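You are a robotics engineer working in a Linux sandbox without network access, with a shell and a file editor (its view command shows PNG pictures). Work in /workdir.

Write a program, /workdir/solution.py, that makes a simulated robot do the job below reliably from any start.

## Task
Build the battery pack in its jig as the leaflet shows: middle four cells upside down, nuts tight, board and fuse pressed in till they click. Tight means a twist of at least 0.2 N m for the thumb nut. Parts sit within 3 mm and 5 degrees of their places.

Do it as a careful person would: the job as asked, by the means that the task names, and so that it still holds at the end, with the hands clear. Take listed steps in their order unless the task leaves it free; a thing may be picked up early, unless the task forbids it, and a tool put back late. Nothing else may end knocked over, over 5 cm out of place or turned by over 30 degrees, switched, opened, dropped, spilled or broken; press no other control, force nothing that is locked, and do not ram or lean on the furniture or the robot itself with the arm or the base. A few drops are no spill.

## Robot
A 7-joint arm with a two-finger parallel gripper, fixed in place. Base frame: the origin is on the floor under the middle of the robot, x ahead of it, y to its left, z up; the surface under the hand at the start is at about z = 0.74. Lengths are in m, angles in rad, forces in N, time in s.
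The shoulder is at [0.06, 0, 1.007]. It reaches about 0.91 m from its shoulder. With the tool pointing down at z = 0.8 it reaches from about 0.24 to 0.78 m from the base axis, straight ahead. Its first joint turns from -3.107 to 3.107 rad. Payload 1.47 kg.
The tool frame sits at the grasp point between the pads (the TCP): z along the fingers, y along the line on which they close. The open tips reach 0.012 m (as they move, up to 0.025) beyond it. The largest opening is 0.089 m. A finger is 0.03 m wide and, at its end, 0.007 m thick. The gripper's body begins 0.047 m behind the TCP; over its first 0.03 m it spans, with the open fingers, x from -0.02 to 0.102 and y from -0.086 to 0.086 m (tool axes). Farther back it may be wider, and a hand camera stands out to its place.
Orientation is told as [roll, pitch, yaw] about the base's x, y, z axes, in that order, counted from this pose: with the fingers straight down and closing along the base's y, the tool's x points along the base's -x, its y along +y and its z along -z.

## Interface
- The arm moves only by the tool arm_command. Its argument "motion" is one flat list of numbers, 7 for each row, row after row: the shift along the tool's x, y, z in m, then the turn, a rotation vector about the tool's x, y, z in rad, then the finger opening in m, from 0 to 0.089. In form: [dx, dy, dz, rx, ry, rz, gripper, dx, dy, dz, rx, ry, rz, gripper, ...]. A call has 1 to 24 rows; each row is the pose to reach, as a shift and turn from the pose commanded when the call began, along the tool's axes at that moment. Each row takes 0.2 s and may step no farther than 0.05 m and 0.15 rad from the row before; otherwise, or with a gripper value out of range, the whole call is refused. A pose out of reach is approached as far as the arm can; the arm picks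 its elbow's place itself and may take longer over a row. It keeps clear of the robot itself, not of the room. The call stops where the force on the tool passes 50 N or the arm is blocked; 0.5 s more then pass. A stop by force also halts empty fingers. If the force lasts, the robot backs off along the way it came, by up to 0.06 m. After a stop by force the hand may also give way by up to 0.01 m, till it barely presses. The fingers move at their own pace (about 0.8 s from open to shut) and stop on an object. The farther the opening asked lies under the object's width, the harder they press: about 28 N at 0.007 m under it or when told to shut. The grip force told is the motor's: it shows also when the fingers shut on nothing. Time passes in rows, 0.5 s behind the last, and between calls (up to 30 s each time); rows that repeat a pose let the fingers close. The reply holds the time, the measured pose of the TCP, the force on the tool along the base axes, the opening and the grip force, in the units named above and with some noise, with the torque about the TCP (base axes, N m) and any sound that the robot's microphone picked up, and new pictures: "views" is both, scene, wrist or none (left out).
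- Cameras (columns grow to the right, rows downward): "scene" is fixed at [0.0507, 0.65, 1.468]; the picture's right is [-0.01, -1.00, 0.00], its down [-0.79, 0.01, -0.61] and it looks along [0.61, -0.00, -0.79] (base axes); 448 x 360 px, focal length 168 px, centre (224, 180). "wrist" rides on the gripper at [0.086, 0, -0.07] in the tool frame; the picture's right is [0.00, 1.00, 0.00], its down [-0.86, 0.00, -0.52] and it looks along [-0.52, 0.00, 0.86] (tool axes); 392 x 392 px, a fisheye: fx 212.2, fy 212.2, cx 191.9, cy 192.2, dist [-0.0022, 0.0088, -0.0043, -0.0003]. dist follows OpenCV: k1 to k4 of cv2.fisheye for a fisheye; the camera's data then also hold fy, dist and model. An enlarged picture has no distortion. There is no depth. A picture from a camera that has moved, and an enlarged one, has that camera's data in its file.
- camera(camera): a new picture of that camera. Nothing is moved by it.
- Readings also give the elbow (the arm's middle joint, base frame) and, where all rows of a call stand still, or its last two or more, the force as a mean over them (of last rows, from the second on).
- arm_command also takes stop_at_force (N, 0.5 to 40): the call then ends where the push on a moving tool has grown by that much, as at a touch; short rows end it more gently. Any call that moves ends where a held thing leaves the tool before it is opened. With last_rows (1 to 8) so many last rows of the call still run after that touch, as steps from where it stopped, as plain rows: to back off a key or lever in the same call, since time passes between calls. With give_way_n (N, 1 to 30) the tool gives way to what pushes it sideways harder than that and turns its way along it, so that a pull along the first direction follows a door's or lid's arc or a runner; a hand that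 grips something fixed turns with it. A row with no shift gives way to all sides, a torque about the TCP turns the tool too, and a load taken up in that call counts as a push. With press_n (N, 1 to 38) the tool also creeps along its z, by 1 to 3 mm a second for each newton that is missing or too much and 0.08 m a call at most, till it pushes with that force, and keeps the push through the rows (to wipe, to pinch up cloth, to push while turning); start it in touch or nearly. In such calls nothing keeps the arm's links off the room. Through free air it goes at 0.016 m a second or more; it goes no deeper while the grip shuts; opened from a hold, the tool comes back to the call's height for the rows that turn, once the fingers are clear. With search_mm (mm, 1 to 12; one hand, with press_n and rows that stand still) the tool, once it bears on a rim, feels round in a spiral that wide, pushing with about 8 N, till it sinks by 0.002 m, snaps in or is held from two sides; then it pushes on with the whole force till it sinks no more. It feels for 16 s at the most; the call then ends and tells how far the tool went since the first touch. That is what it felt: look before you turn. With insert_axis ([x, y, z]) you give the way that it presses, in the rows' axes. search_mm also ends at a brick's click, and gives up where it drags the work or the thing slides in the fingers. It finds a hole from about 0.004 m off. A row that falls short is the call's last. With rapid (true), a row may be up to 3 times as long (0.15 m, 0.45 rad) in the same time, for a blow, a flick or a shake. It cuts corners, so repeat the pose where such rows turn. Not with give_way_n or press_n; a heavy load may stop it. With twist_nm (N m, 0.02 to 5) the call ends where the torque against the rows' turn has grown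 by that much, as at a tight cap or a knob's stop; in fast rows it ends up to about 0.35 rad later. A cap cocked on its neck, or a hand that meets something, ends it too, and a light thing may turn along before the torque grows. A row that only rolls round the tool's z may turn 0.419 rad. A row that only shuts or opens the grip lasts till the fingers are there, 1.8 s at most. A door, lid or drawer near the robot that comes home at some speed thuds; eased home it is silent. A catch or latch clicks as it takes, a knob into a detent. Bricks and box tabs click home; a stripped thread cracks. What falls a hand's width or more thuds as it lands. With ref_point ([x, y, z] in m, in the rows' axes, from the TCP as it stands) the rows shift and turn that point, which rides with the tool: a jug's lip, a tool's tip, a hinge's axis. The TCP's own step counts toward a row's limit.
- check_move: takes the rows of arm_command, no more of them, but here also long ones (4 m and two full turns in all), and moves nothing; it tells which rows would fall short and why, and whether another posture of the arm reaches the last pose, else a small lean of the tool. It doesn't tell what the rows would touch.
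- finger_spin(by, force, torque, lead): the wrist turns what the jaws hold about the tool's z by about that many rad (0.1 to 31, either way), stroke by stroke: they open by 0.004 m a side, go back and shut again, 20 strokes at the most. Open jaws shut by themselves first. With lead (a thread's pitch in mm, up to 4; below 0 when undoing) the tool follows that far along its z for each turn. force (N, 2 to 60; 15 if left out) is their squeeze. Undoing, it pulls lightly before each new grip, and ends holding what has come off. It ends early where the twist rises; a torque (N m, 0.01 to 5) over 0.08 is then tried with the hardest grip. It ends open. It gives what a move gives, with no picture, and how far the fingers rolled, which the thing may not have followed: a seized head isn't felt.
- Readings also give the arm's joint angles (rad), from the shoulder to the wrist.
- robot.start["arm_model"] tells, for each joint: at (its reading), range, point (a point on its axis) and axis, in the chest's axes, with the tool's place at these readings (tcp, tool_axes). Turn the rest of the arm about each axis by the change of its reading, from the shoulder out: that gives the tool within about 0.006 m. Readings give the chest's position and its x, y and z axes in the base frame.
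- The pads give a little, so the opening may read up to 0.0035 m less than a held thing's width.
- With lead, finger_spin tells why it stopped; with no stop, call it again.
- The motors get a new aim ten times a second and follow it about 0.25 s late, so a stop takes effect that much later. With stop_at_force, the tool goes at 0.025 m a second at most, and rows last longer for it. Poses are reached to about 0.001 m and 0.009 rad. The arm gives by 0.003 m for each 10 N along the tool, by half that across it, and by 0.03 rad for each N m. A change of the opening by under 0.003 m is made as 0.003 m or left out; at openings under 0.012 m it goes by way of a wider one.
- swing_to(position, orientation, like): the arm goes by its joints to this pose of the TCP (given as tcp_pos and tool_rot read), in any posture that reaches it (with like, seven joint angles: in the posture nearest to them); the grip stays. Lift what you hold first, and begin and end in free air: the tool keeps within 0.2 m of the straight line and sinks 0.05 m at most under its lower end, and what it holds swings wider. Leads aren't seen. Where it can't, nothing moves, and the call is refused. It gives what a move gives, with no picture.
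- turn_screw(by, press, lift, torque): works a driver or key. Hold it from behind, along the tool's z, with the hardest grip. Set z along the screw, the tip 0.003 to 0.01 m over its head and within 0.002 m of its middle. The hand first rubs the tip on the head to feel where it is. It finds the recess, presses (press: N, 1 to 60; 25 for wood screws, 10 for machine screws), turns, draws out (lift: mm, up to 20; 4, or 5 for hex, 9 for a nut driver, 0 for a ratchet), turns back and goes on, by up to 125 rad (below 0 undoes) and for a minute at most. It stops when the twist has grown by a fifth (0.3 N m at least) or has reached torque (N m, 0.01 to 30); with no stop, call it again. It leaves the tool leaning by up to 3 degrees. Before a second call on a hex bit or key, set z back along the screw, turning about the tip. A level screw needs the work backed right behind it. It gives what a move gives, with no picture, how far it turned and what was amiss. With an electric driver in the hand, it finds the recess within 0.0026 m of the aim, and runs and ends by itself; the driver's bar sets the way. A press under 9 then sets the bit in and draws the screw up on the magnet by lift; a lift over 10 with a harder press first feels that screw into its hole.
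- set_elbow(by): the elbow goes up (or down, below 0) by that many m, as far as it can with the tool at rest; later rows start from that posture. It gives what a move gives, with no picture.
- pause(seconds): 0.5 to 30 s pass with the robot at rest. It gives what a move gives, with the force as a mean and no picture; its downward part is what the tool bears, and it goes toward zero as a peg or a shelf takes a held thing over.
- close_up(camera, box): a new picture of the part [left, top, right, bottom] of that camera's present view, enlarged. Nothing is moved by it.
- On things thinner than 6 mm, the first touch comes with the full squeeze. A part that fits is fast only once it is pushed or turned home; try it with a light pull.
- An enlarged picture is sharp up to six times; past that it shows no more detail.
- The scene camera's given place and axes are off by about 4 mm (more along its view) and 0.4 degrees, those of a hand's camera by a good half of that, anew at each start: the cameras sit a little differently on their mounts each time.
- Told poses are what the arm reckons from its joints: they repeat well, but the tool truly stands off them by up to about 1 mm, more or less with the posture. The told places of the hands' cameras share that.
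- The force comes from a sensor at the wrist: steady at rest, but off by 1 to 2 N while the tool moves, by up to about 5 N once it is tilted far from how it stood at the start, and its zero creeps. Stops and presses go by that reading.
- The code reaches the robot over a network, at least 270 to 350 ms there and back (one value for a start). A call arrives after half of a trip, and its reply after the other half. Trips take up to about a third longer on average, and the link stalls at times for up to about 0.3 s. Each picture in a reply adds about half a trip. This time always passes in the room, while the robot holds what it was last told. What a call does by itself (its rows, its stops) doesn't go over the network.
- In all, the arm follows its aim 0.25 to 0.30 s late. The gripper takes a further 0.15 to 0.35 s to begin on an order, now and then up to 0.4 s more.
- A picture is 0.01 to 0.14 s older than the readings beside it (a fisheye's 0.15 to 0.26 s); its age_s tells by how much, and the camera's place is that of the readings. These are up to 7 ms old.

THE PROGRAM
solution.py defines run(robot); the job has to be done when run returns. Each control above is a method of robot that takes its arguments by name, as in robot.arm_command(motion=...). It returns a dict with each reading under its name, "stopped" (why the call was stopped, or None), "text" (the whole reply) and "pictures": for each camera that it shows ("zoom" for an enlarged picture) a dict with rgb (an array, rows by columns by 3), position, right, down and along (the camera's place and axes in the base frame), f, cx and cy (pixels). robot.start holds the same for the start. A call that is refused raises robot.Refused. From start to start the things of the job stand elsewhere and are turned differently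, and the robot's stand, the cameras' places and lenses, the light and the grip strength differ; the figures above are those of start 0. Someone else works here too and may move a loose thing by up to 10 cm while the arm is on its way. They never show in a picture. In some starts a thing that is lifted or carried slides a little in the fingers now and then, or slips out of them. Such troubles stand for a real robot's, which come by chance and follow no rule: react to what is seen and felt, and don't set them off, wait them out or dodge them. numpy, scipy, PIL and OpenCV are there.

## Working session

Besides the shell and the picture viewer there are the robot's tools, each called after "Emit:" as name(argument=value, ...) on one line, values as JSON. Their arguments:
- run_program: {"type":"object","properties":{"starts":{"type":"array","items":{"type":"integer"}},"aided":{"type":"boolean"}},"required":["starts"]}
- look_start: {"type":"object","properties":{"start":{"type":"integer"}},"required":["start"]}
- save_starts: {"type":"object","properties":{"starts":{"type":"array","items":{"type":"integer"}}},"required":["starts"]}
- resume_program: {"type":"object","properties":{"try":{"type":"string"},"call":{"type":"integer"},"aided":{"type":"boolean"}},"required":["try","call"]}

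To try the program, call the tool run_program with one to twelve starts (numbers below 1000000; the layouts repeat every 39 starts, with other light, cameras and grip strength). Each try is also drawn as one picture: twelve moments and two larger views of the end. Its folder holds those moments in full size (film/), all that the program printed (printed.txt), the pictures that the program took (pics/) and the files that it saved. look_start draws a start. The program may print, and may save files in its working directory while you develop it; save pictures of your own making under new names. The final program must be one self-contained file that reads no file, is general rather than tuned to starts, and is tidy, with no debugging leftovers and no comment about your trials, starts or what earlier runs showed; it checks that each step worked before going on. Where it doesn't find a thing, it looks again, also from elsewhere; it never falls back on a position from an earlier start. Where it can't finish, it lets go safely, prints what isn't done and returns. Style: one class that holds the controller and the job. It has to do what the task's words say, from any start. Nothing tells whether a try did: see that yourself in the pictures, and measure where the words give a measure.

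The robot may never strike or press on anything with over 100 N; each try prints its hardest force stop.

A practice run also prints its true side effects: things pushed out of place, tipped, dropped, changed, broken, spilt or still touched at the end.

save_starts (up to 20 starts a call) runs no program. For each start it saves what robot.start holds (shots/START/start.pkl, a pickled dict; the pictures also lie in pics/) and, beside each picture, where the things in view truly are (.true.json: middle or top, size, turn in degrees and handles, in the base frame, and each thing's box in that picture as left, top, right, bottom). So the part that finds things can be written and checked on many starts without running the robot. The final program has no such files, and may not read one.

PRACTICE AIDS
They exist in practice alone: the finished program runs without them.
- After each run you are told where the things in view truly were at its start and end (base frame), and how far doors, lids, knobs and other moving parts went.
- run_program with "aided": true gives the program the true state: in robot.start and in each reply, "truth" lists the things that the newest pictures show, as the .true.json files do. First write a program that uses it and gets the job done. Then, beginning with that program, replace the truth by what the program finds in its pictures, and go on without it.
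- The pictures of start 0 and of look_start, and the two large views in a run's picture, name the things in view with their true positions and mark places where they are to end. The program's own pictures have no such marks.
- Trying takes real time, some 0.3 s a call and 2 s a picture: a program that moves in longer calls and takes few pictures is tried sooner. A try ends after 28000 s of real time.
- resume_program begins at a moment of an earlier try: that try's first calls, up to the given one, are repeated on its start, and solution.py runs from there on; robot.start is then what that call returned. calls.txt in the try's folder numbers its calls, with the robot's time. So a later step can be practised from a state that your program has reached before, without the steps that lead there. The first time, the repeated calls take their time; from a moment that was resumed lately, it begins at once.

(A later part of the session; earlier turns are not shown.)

```bash
cd /workdir; cat src/1_geom.py src/2_parts.py
```

```text
"""Builds the battery pack in its jig, in the order of the leaflet.

The parts are found by colour in the wrist camera's pictures and then measured by fitting their
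edges. Poses are 4 x 4 matrices in the base frame. A part's frame has z up as the part sits in the
pack, x towards the pack's red end and its origin in the middle of its foot.
"""
import re
from contextlib import contextmanager, suppress
from functools import lru_cache
from itertools import chain, product
from types import SimpleNamespace

import cv2
import numpy as np
from numpy.linalg import inv, norm
from scipy.spatial.transform import Rotation

MM = 0.001
TABLE = 0.74
OPEN = 0.089
FINGERS_DOWN = np.diag([-1.0, 1.0, -1.0])
STRAIGHT_ELBOW = 0.4
MAST = np.array([-0.11, 0.19])


# ---------------------------------------------------------------- geometry

def twist(v):
    """The pose that shifts by v[:3] and turns by the rotation vector v[3:]."""
    T = np.eye(4)
    T[:3, :3] = cv2.Rodrigues(np.array(v[3:], float))[0]
    T[:3, 3] = v[:3]
    return T


def untwist(T):
    return np.r_[T[:3, 3], Rotation.from_matrix(T[:3, :3]).as_rotvec()]


def pose(x=0.0, y=0.0, z=0.0, yaw=0.0):
    return twist([x, y, z, 0, 0, yaw])


def pitch(degrees):
    return twist([0, 0, 0, 0, np.radians(degrees), 0])


def raised(T, by):
    return pose(z=by) @ T


def apply(T, points):
    return np.asarray(points) @ T[:3, :3].T + T[:3, 3]


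def wrap(angle):
    return (angle + np.pi) % (2 * np.pi) - np.pi


def yaw_of(T):
    """The way that a frame's x points, told by its y, which stays level when it is tilted."""
    return np.arctan2(-T[0, 1], T[1, 1])


def upright(T):
    return abs(T[2, 2]) > 0.9


def angle_between(A, B):
    return np.arccos(np.clip(((A[:3, :3] * B[:3, :3]).sum() - 1) / 2, -1, 1))


def apart(A, B):
    return norm(A[:2, 3] - B[:2, 3])


def tool_pose(x, y, z, heading, tilt=0.0):
    """Fingers down and the camera towards heading; a tilt (degrees) lifts the camera's side."""
    return pose(x, y, z, heading + np.pi) @ pitch(180 + tilt)


def heading_of(tool):
    return wrap(yaw_of(tool) + np.pi)


def turns(count):
    return np.arange(count) * 2 * np.pi / count


def grid(xs, ys, zs):
    return np.array(list(product(xs, ys, zs)), float) * MM


def box(x0, x1, y0, y1, z0, z1, rounding=0.0):
    """A solid, given in mm: its middle, half sizes and the radius of its upright edges, in m."""
    low, high = np.array([x0, y0, z0]) * MM, np.array([x1, y1, z1]) * MM
    return (low + high) / 2, (high - low) / 2, rounding * MM


def distance_to(solid, points):
    middle, half, rounding = solid
    q = np.abs(points - middle) - half
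    x, y, z = q[:, 0] + rounding, q[:, 1] + rounding, q[:, 2]
    side = np.hypot(np.maximum(x, 0), np.maximum(y, 0)) + np.minimum(np.maximum(x, y), 0) - rounding
    return np.hypot(np.maximum(side, 0), np.maximum(z, 0)) + np.minimum(np.maximum(side, z), 0)


def hides(solid, eye, points):
    """Which of the points the solid hides from the eye."""
    middle, half, rounding = solid
    half = half - np.array([rounding, rounding, 0]) * 0.15
    way = points - eye + 1e-12
    a, b = (middle - half - eye) / way, (middle + half - eye) / way
    enter, leave = np.minimum(a, b).max(-1), np.maximum(a, b).min(-1)
    return (enter < leave) & (enter > 0) & (enter < 1 - MM / norm(way, axis=-1))


def skin(solid, spacing):
    """Points spread over a solid's faces."""
    middle, half, _ = solid
    axes = [np.linspace(-h, h, int(np.ceil(2 * h / spacing)) + 1) for h in half]
    points = np.stack(np.meshgrid(*axes), -1).reshape(-1, 3)
    return points[(np.abs(points) > half - 1e-9).any(1)] + middle


# ---------------------------------------------------------------- the hand

def tip_of(gap):
    """How far the fingertips, which swing on links, reach beyond the TCP at this opening."""
    return np.sqrt(0.055 ** 2 - (gap / 2 - 0.009) ** 2) - 0.030


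def hand_solids(gap):
    """The fingers (first four), their links and the gripper's body, in the tool frame."""
    h, t = gap / 2 / MM, tip_of(gap) / MM
    solids = []
    for width, thick, z0, z1 in ((15, 7, t - 18, t), (16, 11, t - 40, t - 18),
                                 (18, 24, t - 58, t - 40), (20, 42, -77, t - 58)):
        solids += [box(-width, width, h, h + thick, z0, z1), box(-width, width, -h - thick, -h, z0, z1)]
    return solids + [box(-22, 22, -50, 50, -77, -42), box(-38, 38, -55, 55, -170, -52)]


@lru_cache(maxsize=None)
def hand_skin(gap):
    """Points on the fingers, and points on the rest of the hand, its camera and the wrist."""
    solids = hand_solids(gap)
    rest = [skin(s, 0.011) for s in solids[4:-1]]
    rest += [skin(s, 0.016) for s in (solids[-1], box(55, 104, -28, 28, -120, -55))]
    rest += [skin(box(-45, 45, -45, 45, -210, -170), 0.03), skin(box(-62, 62, -70, 70, -300, -210), 0.04)]
    return np.vstack([skin(s, 0.004) for s in solids[:4]]), np.vstack(rest)


def top_grasps(width, height, alongs=(0,), headings=(0, np.pi), leans=((0, 0),), frame=np.eye(4), deep=10):
    """Grasps from above, with the fingers' lowest point at this height in a frame of the part (mm).

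    A grasp is the tool's pose in the part's frame and the width between the pads. A lean is a tilt
    and a roll, in degrees. The pads' lowest mm, by deep, are centred on the place along the frame's x.
    """
    grasps, tip = [], tip_of(width * MM) / MM
    for (tilt, roll), along, heading in product(leans, alongs, headings):
        tool = tool_pose(0, 0, 0, heading, tilt) @ twist([0, 0, 0, np.radians(roll), 0, 0])
        pad = apply(tool, grid(range(-15, 16), [0], tip - np.arange(20)))
        middle = pad[pad[:, 2] < pad[:, 2].min() + deep * MM].mean(0)
        lowest = apply(tool, grid((-15, 15), (-width / 2, width / 2), [tip]))[:, 2].min()
        shift = np.array([along, 0, height]) * MM - [*middle[:2], lowest]
        grasps.append(SimpleNamespace(tool=frame @ pose(*shift) @ tool, width=width * MM))
    return grasps


def slant_grasp(width, tilt, height, depth, frame=np.eye(4)):
    """A grasp by one corner of the fingers, which allows a quarter turn between lying and standing.

    With the part LYING, the tool has this tilt, and the corner is its lowest point: at this height
    on the part's z axis and by depth below it (mm).
    """
    tool = tool_pose(0, 0, 0, np.pi if tilt > 0 else 0, tilt)
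    corner = apply(tool, [-np.sign(tilt) * 0.015, 0, tip_of(width * MM)])
    shift = np.array([height, 0, -depth]) * MM - corner
    return SimpleNamespace(tool=frame @ inv(LYING) @ pose(*shift) @ tool, width=width * MM)


def fingertips_at(point, heading, tilt=0):
    """The tool's pose at which the shut fingers' lowest edge is at this point."""
    tool = tool_pose(0, 0, 0, heading, tilt)
    return pose(*point - apply(tool, [-np.sign(tilt) * 0.015, 0, tip_of(0)])) @ tool


LYING = pitch(90)


# ---------------------------------------------------------------- the arm

def arm_of(start):
    """The arm's joints and its tool, in the base frame, at the readings of the arm's model."""
    model, chest, tool = start["arm_model"], pose(*start["chest position"]), np.eye(4)
    chest[:3, :3] = Rotation.from_matrix(np.transpose(start["chest axes"])).as_matrix()
    tool[:3, :3], tool[:3, 3] = Rotation.from_matrix(np.transpose(model["tool_axes"])).as_matrix(), model["tcp"]
    return SimpleNamespace(at=np.array(model["at"]), range=np.array(model["range"]), tool=chest @ tool,
                           points=apply(chest, model["point"]), axes=model["axis"] @ chest[:3, :3].T)


def forward(arm, joints):
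    """The tool's pose at these joint angles, and a point and the direction of each joint's axis."""
    T, points, axes = np.eye(4), [], []
    for point, axis, angle in zip(arm.points, arm.axes, joints - arm.at):
        points.append(apply(T, point))
        axes.append(T[:3, :3] @ axis)
        step = twist([0, 0, 0, *axis * angle])
        step[:3, 3] = point - step[:3, :3] @ point
        T = T @ step
    return T @ arm.tool, np.array(points), np.array(axes)


def posture(arm, tool):
    """Joint angles for a pose: elbow up, well within their ranges and clear of the robot's mast; else None."""
    wrist = apply(tool, [0, 0, -0.25]) - arm.points[1]
    if norm(wrist) > 0.74 or norm(wrist[:2]) < 0.2:
        return None
    azimuth = np.arctan2(wrist[1], wrist[0])
    joints = np.array([azimuth, 0.1, 0, 1.9, 0, 1.1, wrap(azimuth - heading_of(tool))])
    for round_ in range(40):
        reached, points, axes = forward(arm, joints)
        error = np.r_[tool[:3, 3] - reached[:3, 3], 0.3 * untwist(tool @ inv(reached))[3:]]
        J = np.r_[np.cross(axes, reached[:3, 3] - points).T, 0.3 * axes.T]
        solve = J.T @ inv(J @ J.T + 1e-4 * np.eye(6))
        ease = -joints * [0, 0, 0.5, 0, 0.1, 0, 0] * (round_ < 25)
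        step = solve @ (error - J @ ease) + ease
        joints += step * min(1, 0.4 / (np.abs(step).max() + 1e-9))
        joints[6] = wrap(joints[6])
        if np.abs(step).max() < 0.003:
            break
    within = (joints > arm.range[:, 0] + 0.15).all() and (joints < arm.range[:, 1] - 0.15).all()
    elbow_up = abs(joints[2]) < 0.6 and joints[3] > STRAIGHT_ELBOW + 0.25
    links = np.vstack([np.linspace(points[3], points[5], 8), np.linspace(points[6], tool[:3, 3], 5)])
    clear = norm(links[:, :2] - MAST, axis=1).min() > 0.11
    return joints if norm(error) < MM and within and elbow_up and clear else None

# ---------------------------------------------------------------- the parts
#
# A part has marks (points, with the colours that they show) to find it by, and edges to measure it
# by. An edge point is a row: place, tangent, outward direction and the colour step that is expected
# from outside to inside (ANY where it isn't known). All sizes here are in mm.

MAT, GREY, DARK, RED, ORANGE, YELLOW, BLUE, TEAL, OTHER = (1 << k for k in range(9))
ANY = np.zeros(3)
BRIGHTER = np.ones(3) / 3
REDDER = np.array([1.0, -0.6, -0.4])
BLUER = np.array([0.0, -1.0, 1.0])
PALER = np.array([0.0, 0.4, 0.6])

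POCKETS = [(x, y) for x in np.arange(-62.5, 63, 25) for y in (12.5, -12.5)]
STUDS = (-96, 96)


def but(colours):
    return 511 & ~colours


def circle(radius, z, count=8):
    return np.c_[radius * np.cos(turns(count)), radius * np.sin(turns(count)), np.full(count, z)] * MM


def border(hx, hy, z, nx, ny):
    return np.vstack([grid(np.linspace(-hx, hx, nx), (-hy, hy), [z]),
                      grid((-hx, hx), np.linspace(-hy, hy, ny + 2)[1:-1], [z])])


def edge_rows(points, tangent, outward, step):
    return np.hstack([np.broadcast_to(v, points.shape) for v in (points * MM, tangent, outward, step)])


def line(a, b, outward, step, count):
    a, b = np.array(a, float), np.array(b, float)
    points = a + np.outer(np.arange(1, count + 1) / (count + 1), b - a)
    return edge_rows(points, (b - a) / norm(b - a), outward, step)


def ring(x, y, z, radius, step, count=16):
    out = circle(1 / MM, 0, count)
    return edge_rows(out * radius + [x, y, z], np.cross([0, 0, 1], out), out, step)


def rect(x0, x1, y0, y1, z, step, nx, ny):
    return np.vstack([line((x0, y0, z), (x1, y0, z), (0, -1, 0), step, nx),
                      line((x0, y1, z), (x1, y1, z), (0, 1, 0), step, nx),
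                      line((x0, y0, z), (x0, y1, z), (-1, 0, 0), step, ny),
                      line((x1, y0, z), (x1, y1, z), (1, 0, 0), step, ny)])


def outline(low, high, eye, step, counts):
    """The edges of a block that stand against the background; counts for those along x, y and z."""
    ends, rows = np.array([low, high], float), [np.zeros((0, 12))]
    for k in np.nonzero(counts)[0]:
        i, j = (k + 1) % 3, (k + 2) % 3
        for si, sj in ((0, 0), (0, 1), (1, 0), (1, 1)):
            a, b, out = ends[0].copy(), ends[1].copy(), np.zeros(3)
            a[i] = b[i] = ends[si, i]
            a[j] = b[j] = ends[sj, j]
            out[i], out[j] = 2 * si - 1, 2 * sj - 1
            if ((eye - a)[i] * out[i] > 0) != ((eye - a)[j] * out[j] > 0):
                rows.append(line(a, b, out, step, counts[k]))
    return np.vstack(rows)


def flanks(x, y, z0, z1, radius, eye, step, count):
    """The two lines along which an upright cylinder stands against the background."""
    way = eye[:2] - [x, y]
    if norm(way) < 1.5 * radius:
        return np.zeros((0, 12))
    angles = np.arctan2(way[1], way[0]) + np.array([-1, 1]) * np.arccos(radius / norm(way))
    outs = np.c_[np.cos(angles), np.sin(angles), [0, 0]]
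    return np.vstack([line(o * radius + [x, y, z0], o * radius + [x, y, z1], o, step, count) for o in outs])


def facing(rows, eye):
    return rows[((eye * MM - rows[:, :3]) * rows[:, 6:9]).sum(1) > 0]


def jig_edges(eye):
    rows = [rect(104, 111, -26, 26, 25.8, REDDER, 2, 14)]
    rows += [ring(x, y, 25.8, 12.1, -BRIGHTER, 12) for x, y in POCKETS]
    for k, x in zip((-1, 1), STUDS):
        rows += [flanks(x, 0, 68, 90, 2.9, eye, ANY, 6), ring(x, 0, 62.8, 5.9, ANY, 12),
                 line((-105, 28 * k, 25.8), (105, 28 * k, 25.8), (0, k, 0), ANY, 20)]
    return rows


def cell_end(z, plus):
    if plus:
        return [ring(0, 0, z, 9.55, REDDER, 24), ring(0, 0, z, 4.3, PALER, 12)]
    return [ring(0, 0, z, 7.2, BRIGHTER, 24)]


def cell_edges(eye):
    band = facing(ring(0, 0, 9.65, 10.45, PALER, 20), eye)
    band[:, 6:9] = 0, 0, -1
    rows = [flanks(0, 0, 2, 68, 10.45, eye, ANY, 14), band]
    for z, plus, seen in ((69.6, True, eye[2] > 80), (0.4, False, eye[2] < -10)):
        rows += cell_end(z, plus) if seen else [facing(ring(0, 0, z, 10.3, ANY, 24), eye)]
    return rows


def upper_edges(eye):
    return [outline((-112, -28, 0), (112, 28, 14), eye, ANY, (24, 8, 0)),
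            rect(104, 111, -26, 26, 14, REDDER, 2, 12),
            rect(-75, 23.8, -25, 25, 14, ANY, 10, 8), rect(26.2, 75, -25, 25, 14, ANY, 5, 8),
            *[ring(x, 0, 14, 3.55, ANY, 10) for x in STUDS]]


def strip_edges(eye, half):
    rows = [rect(-half, half, -23.9, 23.9, 1.4, REDDER, int(half / 2), 12)]
    if abs(eye[1]) > 0.1 * eye[2]:
        y = np.sign(eye[1])
        rows += [line((-5.5, y, 20), (5.5, y, 20), (0, 0, 1), -BRIGHTER, 8),
                 line((8 * y, y, 4), (8 * y, y, 17), (y, 0, 0), -BRIGHTER, 6),
                 line((-8 * y, y, 4), (-8 * y, y, 17), (-y, 0, 0), -BRIGHTER, 6)]
    return rows


def lid_edges(eye):
    return [outline((-112, -28, 0), (112, 28, 5), eye, ANY, (24, 8, 0)),
            rect(105, 111, -26, 26, 5, np.array([0, -1, 0]), 2, 12),
            *[rect(x - 9.6, x + 9.6, -2.6, 2.6, 5, ANY, 6, 2) for x in (-25, 50)],
            *[ring(x, 0, 5, 3.55, ANY, 10) for x in STUDS]]


def nut_edges(eye):
    slope = eye[2] / norm(eye)
    rows = [ring(0, 0, 15 * (slope > 0), 3.35, ANY, 14)] if abs(slope) > 0.15 else []
    if slope > 0.6:
        return rows + [ring(0, 0, 15, 12.1, ANY, 28)]
    hub = facing(ring(0, 0, 0, 7.5, ANY, 20), eye)
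    if slope < -0.6:
        return rows + [hub, ring(0, 0, 4, 12.1, ANY, 28)]
    hub = hub[~hides(box(-12, 12, -12, 12, 4, 15), eye * MM, hub[:, :3])]
    return rows + [hub, flanks(0, 0, 4, 15, 12.9, eye, ANY, 5),
                   *[facing(ring(0, 0, z, 12.3, ANY, 28), eye) for z in (4.1, 14.9)]]


def board_edges(eye):
    rows = [outline((-52, -22, 4), (52, 22, 5.6), eye, BLUER, (22, 10, 0))]
    rows += [line((-23, 13.1 * k, 18.8), (1, 13.1 * k, 18.8), (0, k, 0), BRIGHTER, 6) for k in (-1, 1)]
    rows += [rect(x - 8, x + 8, y - 0.8, y + 0.8, 10.8, np.array([1, 0, -0.3]), 4, 1)
             for x in (-37.5, 37.5) for y in (-3.5, 3.5)]
    return rows


def fuse_edges(eye):
    body = outline((-1.95, -9.15, 6.7), (1.95, 9.15, 14), eye, REDDER, (0, 10 * (eye[2] > 6), 4))
    head = outline((-2.7, -9.4, 16.7), (2.7, 9.4, 19.08), eye, REDDER, (0, 6, 0))
    rows = [body[body[:, 8] <= 0], head[head[:, 8] > 0]]
    for y in (-4.6, 4.6):
        blade = outline((-0.3, y - 2.65, 0), (0.3, y + 2.65, 6.5), eye, ANY, (0, 5, 3))
        blade = blade[blade[:, 8] <= 0]
        rows.append(blade[~hides(box(-2.1, 2.1, -9.3, 9.3, 6.5, 19), eye * MM, blade[:, :3])])
    return rows


def socket_edges(eye):
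    near = np.sign(eye[0])
    rows = [outline((-5, -12, -2.7), (5, 12, 6.5), eye, ANY, (0, 0, 6))]
    for k in (-1, 1):
        rows += [line((5 * k, -7.5, 6.5), (5 * k, 7.5, 6.5), (k, 0, 0), BRIGHTER * k * near, 8),
                 line((1.8 * k, -7.5, 6.5), (1.8 * k, 7.5, 6.5), (k, 0, 0), -BRIGHTER, 6),
                 line((-5, 8.8 * k, 6.5), (5, 8.8 * k, 6.5), (0, k, 0), -BRIGHTER, 4)]
    return rows


def leaflet_edges(eye):
    return [line((-215, 0, 2), (215, 0, 2), (0, -1, 0), BRIGHTER, 30),
            *[line((215 * k, 0, 2), (215 * k, 70, 133), (k, 0, 0), BRIGHTER, 10) for k in (-1, 1)]]


def part(name, edges, solids, marks, symmetry=1, rest=np.eye(4), grasps=(), rough=(), sure=0.74):
    """A kind of thing, resting in one way.

    symmetry is the number of equal turns about its z (0 where it is round), and rest its pose over
    the surface. Its grasps serve to put it into the pack, the rough ones only to move it about.
    It counts as seen where its marks agree with a picture by a share of sure.
    """
    points = np.vstack([skin(solid, 0.011) for solid in solids])
    return SimpleNamespace(name=name, edges=edges, solids=solids, marks=marks, symmetry=symmetry, rest=rest,
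                           grasps=list(grasps), rough=list(rough), sure=sure, skin=points,
                           corners=np.array(list(product(*zip(points.min(0), points.max(0))))))


def strip(name, half):
    return part(name, lambda eye: strip_edges(eye, half),
                [box(-half, half, -24, 24, 0, 1.5), box(-8, 8, -1, 1, 0, 20)],
                [(border(half - 4, 20, 1.5, int(half / 5), 3), ORANGE),
                 (grid((-half - 4, half + 4), (-16, -8, 0, 8, 16), [1.5]), but(ORANGE)),
                 (grid(np.linspace(6 - half, half - 6, 6), (-28, 28), [1.5]), but(ORANGE))], 2,
                grasps=top_grasps(2, 7, leans=TILTS),
                rough=top_grasps(2, 5, leans=FAR) + top_grasps(16, 4, leans=TILTS + FAR, frame=CROSSWISE)
                + top_grasps(16, 4, leans=product((0, 15, -15, 30), (8, -8, 15, -15)), frame=CROSSWISE))


def cell(name, marks, **more):
    return part(name, cell_edges, [box(-10.5, 10.5, -10.5, 10.5, 0, 70, 10.5)], marks, 0, **more)


def tipped_nut(rest, grasps):
    """A nut that doesn't stand on its hub. Its grasps serve to turn it over by a quarter."""
    return part(NUT.name, nut_edges, NUT.solids, NUT.marks, 0, rest, grasps,
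                top_grasps(26, 2, leans=TILTS + FAR, frame=inv(rest)))


TILTS = [(tilt, 0) for tilt in (0, 10, -10, 20, -20, 30)]
FAR = [(38, 0), (46, 0), (54, 0)]
ROLLS = [(tilt, roll) for roll in (4, -4, 8, -8) for tilt in (0, 12, -12, 24)]
CROSSWISE = pose(yaw=np.pi / 2)
UPSIDE_DOWN = pose(z=0.07, yaw=np.pi) @ pitch(180)
CELL_LYING = pose(z=0.0105) @ LYING @ pose(z=-0.035)
FUSE_LYING = pose(z=0.0022) @ pitch(87.5) @ pose(z=-0.012)
ON_EDGE = pose(z=0.013) @ pitch(-90) @ pose(z=-0.0095)
ON_HEAD = pose(z=0.015, yaw=np.pi) @ pitch(180)
BAND = grid([-9], (-5.5, -2, 2, 5.5), (3, 6.5))
PLUS_END = [slant_grasp(21, tilt, 61, 7) for tilt in (60, 50, 65)]
MINUS_END = [slant_grasp(21, tilt, 61, 7, UPSIDE_DOWN) for tilt in (60, 50, 65)]

LEAFLET = part("leaflet", leaflet_edges,
               [box(-218, 218, 0.53 * z - 1, 160, z, z + np.clip(z, 7.5, 30))
                for z in (0, 7.5, 15, *range(30, 270, 30))],
               [(grid(np.linspace(-190, 190, 9), [4], [8]), GREY),
                (np.vstack([grid((-207, 207), [0.53 * z], [z]) for z in (15, 35, 55, 75)]), GREY),
                (grid(np.linspace(-200, 200, 11), [-14], [0]), MAT),
                (np.vstack([grid((-230, 230), [0.53 * z - 4], [z]) for z in (5, 20, 35)]), MAT)])
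JIG = part("jig", jig_edges,
           [box(-140, 140, -40, 40, -8, 5), box(-120, 120, -37, 37, 0, 12), box(-112, 112, -28, 28, 0, 26),
            *[box(x - 6, x + 6, -6, 6, 0, 63, 6) for x in STUDS],
            *[box(x - 3, x + 3, -3, 3, 0, 93, 3) for x in STUDS]],
           [(grid([107.5], (-20, -14, 14, 20), [26]), RED),
            (grid((-104, -84, 84), (-20, -14, 14, 20), [26]), DARK),
            (grid((-132, 132), (-14, -7, 7, 14), [0]), GREY | YELLOW),
            (grid((-90, -45, 0, 45, 90), (-56, 56), [5]), but(DARK))], rest=pose(z=0.008), sure=0.6)
TRAY = part("tray", lambda eye: [outline((-87, -66, 0), (87, 66, 21), eye, BRIGHTER, (20, 16, 0))],
            [box(-87, 87, -66, 66, 0, 21)],
            [(border(82, 61, 21, 7, 4), GREY | TEAL | RED), (grid((-42, 0, 42), (-21, 21), [21]), but(MAT)),
             (grid((-98, 98), (-40, -20, 0, 20, 40), [10]), but(GREY)),
             (grid((-60, -30, 0, 30, 60), (-77, 77), [10]), but(GREY))], 2, sure=0.7)
REST = part("lid rest", lambda eye: [outline((-90, -20, -18), (150, 20, 0), eye, BRIGHTER, (24, 6, 0))],
            [box(-90, 150, -20, 20, -18, 0), box(115, 150, -20, 20, 0, 8)],
            [(grid(np.linspace(-84, 144, 12), (-14, 0, 14), [0]), GREY),
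             (grid(np.linspace(-80, 140, 8), (-26, 26), [-5]), but(GREY)),
             (grid((-98, 158), (-10, 0, 10), [-5]), but(GREY))], rest=pose(z=0.018))
CELL = cell("cell", [(circle(6.5, 70), RED), (circle(13.5, 70), but(RED)), (grid([0], [0], (20, 35, 50)), but(MAT))],
            grasps=top_grasps(21, 59, headings=[0]) + top_grasps(21, 56, headings=[0], leans=TILTS[1::2]),
            rough=top_grasps(21, 52, headings=[0], leans=FAR), sure=0.9)
LYING_CELL = cell("lying cell", [(grid([-9], (-5, 0, 5), (63, 59, 13)), TEAL), (BAND, DARK),
                                 (grid([-10], [0], np.linspace(20, 52, 5)), TEAL | DARK | GREY),
                                 (np.vstack([grid([0], (-15, 15), (6, 20, 35, 50, 64)), grid([0], (-4, 4), (-9, 79))]),
                                  but(TEAL))],
                  rest=CELL_LYING,
                  rough=top_grasps(21, 3, (0, 20, -20), leans=TILTS + ROLLS + FAR, frame=inv(CELL_LYING))
                  + top_grasps(70, 3, (0, 7, -7, 12, -12), leans=TILTS + FAR, frame=inv(CELL_LYING) @ CROSSWISE))
UPPER = part("upper cell holder", upper_edges,
             [box(-112, 112, -28, 28, 0, 9.2), *[box(-112, 112, y, y + 3, 0, 14) for y in (-28, 25)],
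              *[box(*ends, -28, 28, 0, 14) for ends in ((-112, -75), (23.8, 26.2), (75, 112))]],
             [(grid([107.5], (-20, -10, 0, 10, 20), [14]), RED),
              (grid((-106, -85, 85), (-21, -12, 12, 21), [14]), GREY),
              (grid((-50, -25, 0, 50), [0], [9]), GREY), (border(121, 37, 7, 8, 2), but(GREY))],
             grasps=top_grasps(56, 2, (0, 20, -20, 40, -40), leans=TILTS[:3] + ROLLS),
             rough=top_grasps(56, 2, (60, -60, 85, -85), leans=TILTS + ROLLS))
LID = part("clamp lid", lid_edges, [box(-112, 112, -28, 28, 0, 5)],
           [(grid([108], (-20, -10, 0, 10, 20), [5]), RED | ORANGE),
            (grid(np.linspace(-106, 96, 8), (-21, 21), [5]), YELLOW), (border(119, 35, 3, 8, 2), but(YELLOW))],
           grasps=top_grasps(56, -3, (0, 20, -20, 40, -40)) + top_grasps(56, 0.8, (0, 20, -20))
           + top_grasps(56, -6, (0, 30, -30), leans=TILTS[1:3] + ROLLS),
           rough=top_grasps(56, 0.8, (50, -50, 80, -80), leans=TILTS + ROLLS))
BOARD = part("circuit board", board_edges,
             [box(-52, 52, -22, 22, 0, 5.6), box(-23, 1, -13.1, 13.1, 0, 18.8), box(11, 21, -12, 12, 0, 14.8)],
             [(np.vstack([grid((-47, -36, 36, 47), (-17, 17), [5.6]), grid((-48, 48), (-10, 10), [5.6])]), BLUE),
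              (grid((-19, -11, -3), (-9, 0, 9), [17]), GREY), (grid([16], (-8, -3, 3, 8), [14.8]), DARK),
              (border(57, 27, 4, 6, 2), but(BLUE))],
             grasps=top_grasps(26.2, 8, [-11], leans=TILTS),
             rough=top_grasps(26.2, 7.5, [-11], leans=FAR + ROLLS)
             + [grasp for along, heading in ((-10, 0), (10, np.pi))
                for grasp in top_grasps(44, 7.5, [along], [heading], FAR[1:], pose(-0.001) @ CROSSWISE)])
LONG_STRIP, SHORT_STRIP = strip("long copper strip", 48.2), strip("short copper strip", 23.2)
NUT = part("thumb nut", nut_edges, [box(-13, 13, -13, 13, 0, 15, 13)],
           [(np.vstack([circle(8.5, 15, 10), circle(4, 15)]), YELLOW), (circle(17, 15, 12), but(YELLOW))], 0,
           grasps=top_grasps(26, 4, headings=[0]), rough=top_grasps(26, 2, headings=[0], leans=TILTS[1:] + FAR),
           sure=0.85)
NUT_ON_EDGE = tipped_nut(ON_EDGE, [slant_grasp(26, 66, 0.5, -1.5, LYING), slant_grasp(26, 62, 2.5, -1.5, LYING)])
NUT_ON_HEAD = tipped_nut(ON_HEAD, [slant_grasp(26, 66, 0, -1, ON_HEAD @ LYING)])
FUSE = part("fuse", fuse_edges, [box(-2.8, 2.8, -9.6, 9.6, 6.5, 19), box(-0.4, 0.4, -7.3, 7.3, 0, 6.5)],
            [(grid([-2], (-6.5, 0, 6.5), (9, 12.5, 16.5)), ORANGE), (grid([0], (-4.6, 4.6), (1.8, 3.6)), GREY),
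             (grid([0], (-14, 14), (9, 12.5, 16)), but(ORANGE | RED)),
             (grid([0], (-5, 5), (1.5, 24)), but(ORANGE | RED))],
            2, FUSE_LYING, [slant_grasp(19, tilt, 15.3, 1.6) for tilt in (62, 57)],
            top_grasps(19, 0.8, (1, 9, -7), leans=TILTS[:1], frame=inv(FUSE_LYING))
            + top_grasps(19, 0.8, [1], leans=TILTS[1:] + FAR, frame=inv(FUSE_LYING), deep=4), sure=0.9)
PACK = part("finished pack", None, [box(-112, 112, -28, 28, 0, 98)], [])
SOCKET = part("fuse socket", socket_edges, [box(-5, 5, -12, 12, -2.7, 6.5)], [])
FUSE_BODY = np.array([2.4, 9.3, 6.2]) * MM
TUMBLED = part("tumbled fuse", lambda eye: [np.zeros((0, 12))], [box(-8, 8, -8, 8, -6, 6, 8)],
               [(circle(2.5, 0, 6), ORANGE), (circle(18, 0, 16), but(ORANGE | RED))], 1, pose(z=0.009), sure=0.95)

# Things are sought in this order: what may hide or carry another comes first.
SOUGHT = [LEAFLET, JIG, TRAY, CELL, UPPER, LID, REST, BOARD, LYING_CELL, LONG_STRIP, SHORT_STRIP, NUT, FUSE, TUMBLED]
```

```bash
cd /workdir; cat src/3_vision.py
```

```text
# ---------------------------------------------------------------- pictures

MAT_COLOUR = np.array([76, 130, 102]) / 255
PLAN_REACH = 0.42
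PERCHED = [0.005, 0.005, 0.005, 0.1, 0.1, 0.1]


def camera_pose(picture):
    T = np.eye(4)
    T[:3, :3] = Rotation.from_matrix(np.c_[picture["right"], picture["down"], picture["along"]]).as_matrix()
    T[:3, 3] = picture["position"]
    return T


def make_view(picture, camera):
    return SimpleNamespace(image=picture["rgb"].astype(np.float32) / 255, camera=camera, blockers=[],
                           f=np.array([picture["f"], picture.get("fy", picture["f"])]),
                           centre=np.array([picture["cx"], picture["cy"]]) - 0.5,
                           dist=picture["dist"] if picture.get("model") == "fisheye" else None)


def bent(dist, angle):
    return np.polyval([*dist[::-1], 1], angle ** 2)


def project(view, points):
    p = (points - view.camera[:3, 3]) @ view.camera[:3, :3]
    if view.dist is None:
        return view.centre + view.f * p[..., :2] / np.maximum(p[..., 2:], 1e-6)
    radius = norm(p[..., :2], axis=-1, keepdims=True) + 1e-12
    angle = np.arctan2(radius, p[..., 2:])
    return view.centre + view.f * p[..., :2] / radius * angle * bent(view.dist, np.minimum(angle, 1.3))


def rays(view, pixels):
    """Unit rays through these pixels, in the camera's axes."""
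    xy = (pixels - view.centre) / view.f
    radius = norm(xy, axis=-1, keepdims=True) + 1e-12
    angle = np.arctan(radius) if view.dist is None else radius / bent(view.dist, radius / bent(view.dist, radius))
    return np.concatenate([xy / radius * np.sin(angle), np.cos(angle)], -1)


def in_picture(view, points):
    pixels = project(view, points)
    inside = (pixels > 4).all(-1) & (pixels < np.array(view.image.shape[1::-1]) - 5).all(-1)
    return inside if view.dist is None else inside & (norm(pixels - view.centre, axis=-1) < 1.0 * view.f[0])


def in_sight(view, points, owner=None):
    """Which points are in the picture and hidden by nothing that is known, but for their owner."""
    seen = in_picture(view, points)
    for thing, T, solids in view.blockers:
        if thing is not owner or thing is None:
            back = inv(T)
            eye, local = apply(back, view.camera[:3, 3]), apply(back, points)
            for solid in solids:
                seen &= ~hides(solid, eye, local)
    return seen


def steep(view, points, slope):
    """Which points lie no farther aside of the camera than this many times their depth under it."""
    way = points - view.camera[:3, 3]
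    return norm(way[:, :2], axis=1) < -way[:, 2] * slope


def colours_of(image):
    """The colour class of each pixel, with the green mat as the standard for cast and exposure."""
    r, g, b = np.moveaxis(image, -1, 0)
    green = (g > 1.3 * r) & (g > 1.08 * b) & (g > 0.2)
    if green.sum() > 2000:
        image = image * (MAT_COLOUR / np.median(image[green], 0)).astype(np.float32)
    hue, strength, value = np.moveaxis(cv2.cvtColor(image, cv2.COLOR_RGB2HSV), -1, 0)
    classes = np.array([RED, ORANGE, YELLOW, OTHER, MAT, TEAL, BLUE, OTHER, RED], np.uint16)
    colours = classes[np.digitize(hue, [11, 36, 70, 115, 170, 203, 250, 330])]
    colours[strength < 0.23] = GREY
    colours[(value < 0.2) | ((value < 0.38) & (strength < 0.3))] = DARK
    return colours


def shows(view, points, colours):
    """The share of these points that show one of these colours."""
    pixels = project(view, points)[None].astype(np.float32)
    return (cv2.remap(colours_of(view.image), pixels, None, cv2.INTER_NEAREST) & colours > 0).mean()


def plan_of(view, hidden):
    """The picture's colours laid out on the table's plane, a mm to a pixel; 0 where nothing shows."""
    steps = np.arange(-PLAN_REACH, PLAN_REACH, MM)
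    x, y = np.meshgrid(steps + view.camera[0, 3], steps + view.camera[1, 3], indexing="ij")
    pixels = project(view, np.stack([x, y, np.full_like(x, TABLE)], -1)).astype(np.float32)
    shown = cv2.remap((~hidden).astype(np.uint8), pixels, None, cv2.INTER_NEAREST) > 0
    image = cv2.remap(cv2.GaussianBlur(view.image, (0, 0), 0.5), pixels, None, cv2.INTER_LINEAR)
    colours = colours_of(image * shown[..., None]) * shown
    colours[[0, -1]] = colours[:, [0, -1]] = 0
    return colours


def on_plan(view, places, heights):
    """The plan's colours for points at these places (x + iy) and heights."""
    eye, last = view.camera[:3, 3], len(view.plan) - 1
    scale = (eye[2] - TABLE) / np.maximum(eye[2] - heights, 0.01) / MM
    at = (places - eye[0] - 1j * eye[1]) * scale + (PLAN_REACH / MM + 0.5) * (1 + 1j)
    return view.plan[np.clip(at.real, 0, last).astype(int), np.clip(at.imag, 0, last).astype(int)]


def match(view, points, colours, spots, yaws):
    """The share of these marks that show their colours, for each spot and yaw."""
    places = (points[:, 0] + 1j * points[:, 1]) * np.exp(1j * yaws)[:, None] + spots @ [[1], [1j]]
    shown = on_plan(view, places, points[:, 2])
    return ((shown & colours) > 0).sum(1) / np.maximum((shown > 0).sum(1), 0.75 * len(points))


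def candidates(view, part, height, least):
    """Poses, best first, at which the marks of a part resting at this height agree with the view."""
    rest, symmetry = raised(part.rest, height), part.symmetry if upright(part.rest) else 1
    marks = [(apply(rest, points), colours) for points, colours in part.marks]
    (anchor, *_), colour = marks[0]
    size = max(norm(points[:, :2], axis=1).max() for points, _ in marks)
    stride = int(np.clip(size / 0.012, 2, 6))
    area = (view.plan & colour > 0).astype(np.uint8)
    if size > 0.03:
        area -= cv2.erode(area, np.ones((19, 19), np.uint8))
    eye = view.camera[:3, 3]
    seeds = np.argwhere(area[::stride, ::stride]) * stride * MM - PLAN_REACH
    seeds = seeds * (eye[2] - anchor[2]) / (eye[2] - TABLE) + eye[:2]
    count = int(np.clip(size / 0.0012, 24, 120)) // symmetry if symmetry else 1
    yaws = np.repeat(turns(count) / max(symmetry, 1), len(seeds))
    arm = (anchor[0] + 1j * anchor[1]) * np.exp(1j * yaws)
    spots, score = np.tile(seeds, (count, 1)) - np.c_[arm.real, arm.imag], np.ones(len(yaws))
    for group in marks:
        score = score * match(view, *group, spots, yaws)
        spots, yaws, score = spots[score > least], yaws[score > least], score[score > least]
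    found = []
    while len(score) and len(found) < 20:
        best = score.argmax()
        near = norm(spots - spots[best], axis=1) < max(0.5 * size, 0.012)
        turn = wrap((yaws - yaws[best]) * symmetry) / max(symmetry, 1)
        alike = near & (score > 0.85 * score[best]) & (np.abs(turn) < 0.4)
        found.append((score[best], pose(*spots[alike].mean(0), 0, yaws[best] + turn[alike].mean()) @ rest))
        spots, yaws, score = spots[~near], yaws[~near], score[~near]
    return found


def agreement(views, part, poses):
    """How well a part's marks show their colours in all the views, for each of these poses."""
    score = np.clip(poses[:, 2, :3] @ part.rest[2, :3], 0, 1)
    for view, (points, colours) in product(views, part.marks):
        x, y, z = np.moveaxis(poses[:, :3, :3] @ points.T + poses[:, :3, 3:], 1, 0)
        score = score * (0.1 + 0.9 * (on_plan(view, x + 1j * y, z) & colours > 0).mean(1))
    return score


def perches(views, part, near):
    """The poses, high up or leaning and near a given one, at which a part agrees best with these views."""
    starts = [(score, T) for view, height in product(views, np.arange(0.01, 0.11, 0.015))
              for score, T in candidates(view, part, TABLE + height, 0.15)[:5] if apart(T, near) < 0.2]
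    random, middle, found = np.random.default_rng(0), pose(*part.corners.mean(0)), []
    steps = [np.array([middle @ twist(step) @ inv(middle) for step in random.normal(0, size, (60, 6)) * PERCHED])
             for size in np.geomspace(2, 0.15, 14)]
    for _, T in sorted(starts, key=lambda start: -start[0])[:30]:
        poses = T[None]
        for step in steps:
            poses = np.vstack([poses, *(poses[:, None] @ step)])
            poses = poses[np.argsort(-agreement(views, part, poses))[:5]]
        found.append(poses[0])
    return sorted(found, key=lambda T: -agreement(views, part, T[None])[0])[:8]


def trace(view, thing, T, reach):
    """Seeks a thing's edges in a view, within reach (m) of where the pose T puts them.

    Gives the edge points that are in sight, for each the normal (camera axes) of the plane of sight
    through the edge that was found, and whether one was found.
    """
    eye = view.camera[:3, 3]
    rows = np.vstack(thing.part.edges(apply(inv(T), eye) / MM))
    rows = rows[in_sight(view, apply(T, rows[:, :3]), thing)]
    if not len(rows):
        return rows[:, :3], rows[:, :3], np.zeros(0, bool)
    points = apply(T, rows[:, :3])
    pixels = project(view, points)
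    along = project(view, points + 1e-4 * rows[:, 3:6] @ T[:3, :3].T) - pixels
    along /= norm(along, axis=1, keepdims=True) + 1e-12
    across = along[:, ::-1] * [1, -1]
    outward = project(view, points + 1e-4 * rows[:, 6:9] @ T[:3, :3].T) - pixels
    across *= np.where((outward * across).sum(1, keepdims=True) < 0, -1, 1)
    reach = max(1.5, reach * view.f[0] / norm(points - eye, axis=1).mean())
    offsets = np.arange(-reach - 1.5, reach + 1.6, 0.5)
    at = pixels[:, None] + offsets[:, None] * across[:, None]
    profile = sum(cv2.remap(view.image, (at + k * along[:, None]).astype(np.float32), None, cv2.INTER_CUBIC)
                  for k in (-1, 0, 1)) / 3
    step, offsets = profile[:, :-4] - profile[:, 4:], offsets[3:-3]
    step = np.where(rows[:, 9:].any(1)[:, None], (step * rows[:, None, 9:]).sum(2), norm(step, axis=2) / 1.7)
    before, here, after = step[:, :-2], step[:, 1:-1], step[:, 2:]
    peaks = here * (here >= before) * (here > after)
    best = np.arange(len(rows)), (peaks * np.exp(-0.5 * (offsets / reach) ** 2)).argmax(1)
    bend = np.minimum(before[best] - 2 * here[best] + after[best], -1e-6)
    hit = pixels + (offsets[best[1]] + np.clip((before[best] - after[best]) / bend, -1, 1) / 4)[:, None] * across
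    normals = np.cross(rays(view, hit - along), rays(view, hit + along))
    return rows[:, :3], normals / (norm(normals, axis=1, keepdims=True) + 1e-12), peaks[best] > 0.035


def misses(view, T, points, normals):
    """By how many pixels points miss their planes of sight, and how a twist of the base frame about
    its origin changes that."""
    points, normals = apply(T, points), normals @ view.camera[:3, :3].T
    way = points - view.camera[:3, 3]
    scale = view.f[0] / norm(way, axis=1)
    return (way * normals).sum(1) * scale, points, normals * scale[:, None]


def slopes(frame, points, normals):
    """The change of the misses with a twist of the points in this frame."""
    return np.c_[normals @ frame[:3, :3], np.cross(points - frame[:3, 3], normals) @ frame[:3, :3]]


def weights(view, miss, found, points, reach):
    width = np.maximum(0.6, 0.35 * reach * view.f[0] / norm(points - view.camera[:3, 3], axis=1))
    return found / (1 + (miss / width) ** 2) ** 2 / width ** 2


def fit(views, thing, T, slack, reach=0.004, frame=None):
    """Fits a thing's edges to views, from the pose T on. Gives the pose and the share of edges met.

    slack tells how far it may shift and turn on each axis of the frame (else: level, at the thing).
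    """
    frame = pose(*T[:3, 3]) if frame is None else frame
    stiffness, change = 1 / np.maximum(slack, 1e-7) ** 2, np.zeros(6)
    start = inv(frame) @ T
    for reach in np.geomspace(reach, 0.0005, 4):
        traces = [trace(view, thing, T, reach) for view in views]
        for _ in range(4):
            normal, pull, met = np.diag(stiffness), -stiffness * change, []
            for view, (local, normals, found) in zip(views, traces):
                miss, points, normals = misses(view, T, local, normals)
                J = slopes(frame @ pose(*change[:3]), points, normals)
                w = weights(view, miss, found, points, reach) * min(1, 12 / max(len(miss), 1))
                normal, pull = normal + J.T @ (J * w[:, None]), pull - J.T @ (w * miss)
                met += list(found & (np.abs(miss) < 0.6 + view.f[0] / 1000))
            change = change + np.linalg.solve(normal, pull)
            T = frame @ twist(change) @ start
    return T, sum(met) / max(len(met), 15)


def best_fit(view, thing, guesses, slack, reach):
    return max((fit([view], thing, guess, slack, reach) for guess in guesses), key=lambda result: result[1])


def nut_guesses(view, T):
    """Poses on its hub, head and edge at which a nut would show about where it does at the pose T."""
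    seen, floor = apply(T, [0, 0, 0.0095]), apply(T, NUT.corners)[:, 2].min()
    way, guesses = view.camera[:3, 3] - seen, []
    for rest, yaws in ((NUT.rest, [0]), (ON_HEAD, [0]), (ON_EDGE, turns(12))):
        place = seen + way / way[2] * (floor + apply(rest, [0, 0, 0.0095])[2] - seen[2])
        guesses += [pose(*(place + shift)[:2], floor, yaw) @ rest
                    for yaw, shift in product(yaws, [np.zeros(3), *circle(4.5, 0, 6 if len(yaws) == 1 else 3)])]
    return guesses


def patch_planes(view, colours, near):
    """Outward normals of planes of sight that touch the patch of these colours next to a point."""
    mask = cv2.morphologyEx((colours_of(view.image) & colours > 0).astype(np.uint8), cv2.MORPH_OPEN, np.ones((5, 5)))
    _, labels, stats, middles = cv2.connectedComponentsWithStats(mask)
    merit = stats[1:, cv2.CC_STAT_AREA] / (norm(middles[1:] - project(view, near), axis=1) + 40) ** 2
    if not len(merit):
        return np.zeros((0, 3))
    pixels, outs = np.argwhere(labels == merit.argmax() + 1)[:, ::-1], circle(1 / MM, 0, 24)[:, :2]
    rim, along = pixels[(pixels @ outs.T).argmax(0)], outs[:, ::-1] * [1, -1]
    normals = np.cross(rays(view, rim - along), rays(view, rim + along))
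    return normals / norm(normals, axis=1, keepdims=True) @ view.camera[:3, :3].T


def fit_block(views, half, colours, near):
    """The pose of a block, with these half sizes, that fills its patches in the views, and its miss (m)."""
    normals = [patch_planes(view, colours, near) for view in views]
    if min(map(len, normals)) == 0:
        return pose(*near), np.inf
    offsets = np.concatenate([n @ view.camera[:3, 3] for n, view in zip(normals, views)])
    normals, attitudes = np.vstack(normals), Rotation.random(20000, random_state=0).as_matrix()
    offsets = offsets - np.abs(normals @ attitudes) @ half
    middles = offsets @ np.linalg.pinv(normals).T
    miss = np.abs(middles @ normals.T - offsets).mean(1)
    T = pose(*middles[miss.argmin()])
    T[:3, :3] = attitudes[miss.argmin()]
    return T, miss.min()


def fit_mount(views, jig):
    """Fits the jig's pose and the error of the camera's mount to views from several sides.

    Each view also gets a small error of its own, as the arm doesn't stand quite where it reckons.
    """
    told, T, error = [view.camera for view in views], jig.pose, np.zeros((len(views) + 1, 6))
    slack = np.r_[[0.01] * 3, 1e-7, 1e-7, 0.05, [0.002] * 3, [0.004] * 3,
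                  np.tile([0.0002] * 3 + [0.0003] * 3, len(views))]
    guesses = [pose(*shift) @ T for shift in grid((-7, 0, 7), (-7, 0, 7), [0])]
    apparent = [best_fit(view, jig, guesses, [0.005, 0.005, 0.005, 0.005, 0.005, 0.05], 0.005)[0] for view in views]
    traces = [trace(view, jig, seen, 0.001) for view, seen in zip(views, apparent)]
    for reach in (0.02, 0.002, 0.001, 0.0006, 0.0005):
        for _ in range(4):
            normal, pull, met = np.diag(1 / slack ** 2), -np.r_[np.zeros(6), error.ravel()] / slack ** 2, []
            for k, (view, (local, normals, found)) in enumerate(zip(views, traces)):
                miss, points, normals = misses(view, T, local, normals)
                J = np.zeros((len(miss), len(slack)))
                J[:, :6] = slopes(T, points, normals)
                J[:, 6:12] = J[:, 12 + 6 * k:18 + 6 * k] = -slopes(view.camera, points, normals)
                w = weights(view, miss, found, points, reach)
                normal, pull = normal + J.T @ (J * w[:, None]), pull - J.T @ (w * miss)
                met += list(found & (np.abs(miss) < 1))
            change = np.linalg.solve(normal, pull)
            T, error = T @ twist(change[:6]), error + change[6:].reshape(-1, 6)
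            for view, camera, own in zip(views, told, error[1:]):
                view.camera = camera @ twist(error[0] + own)
        traces = [trace(view, jig, T, min(reach, 0.001)) for view in views]
    print('mount', (error[0] * 1000).round(2), 'own', np.abs(error[1:] * 1000).max(0).round(2))  #DBG
    return T, twist(error[0]), np.mean(met)
```

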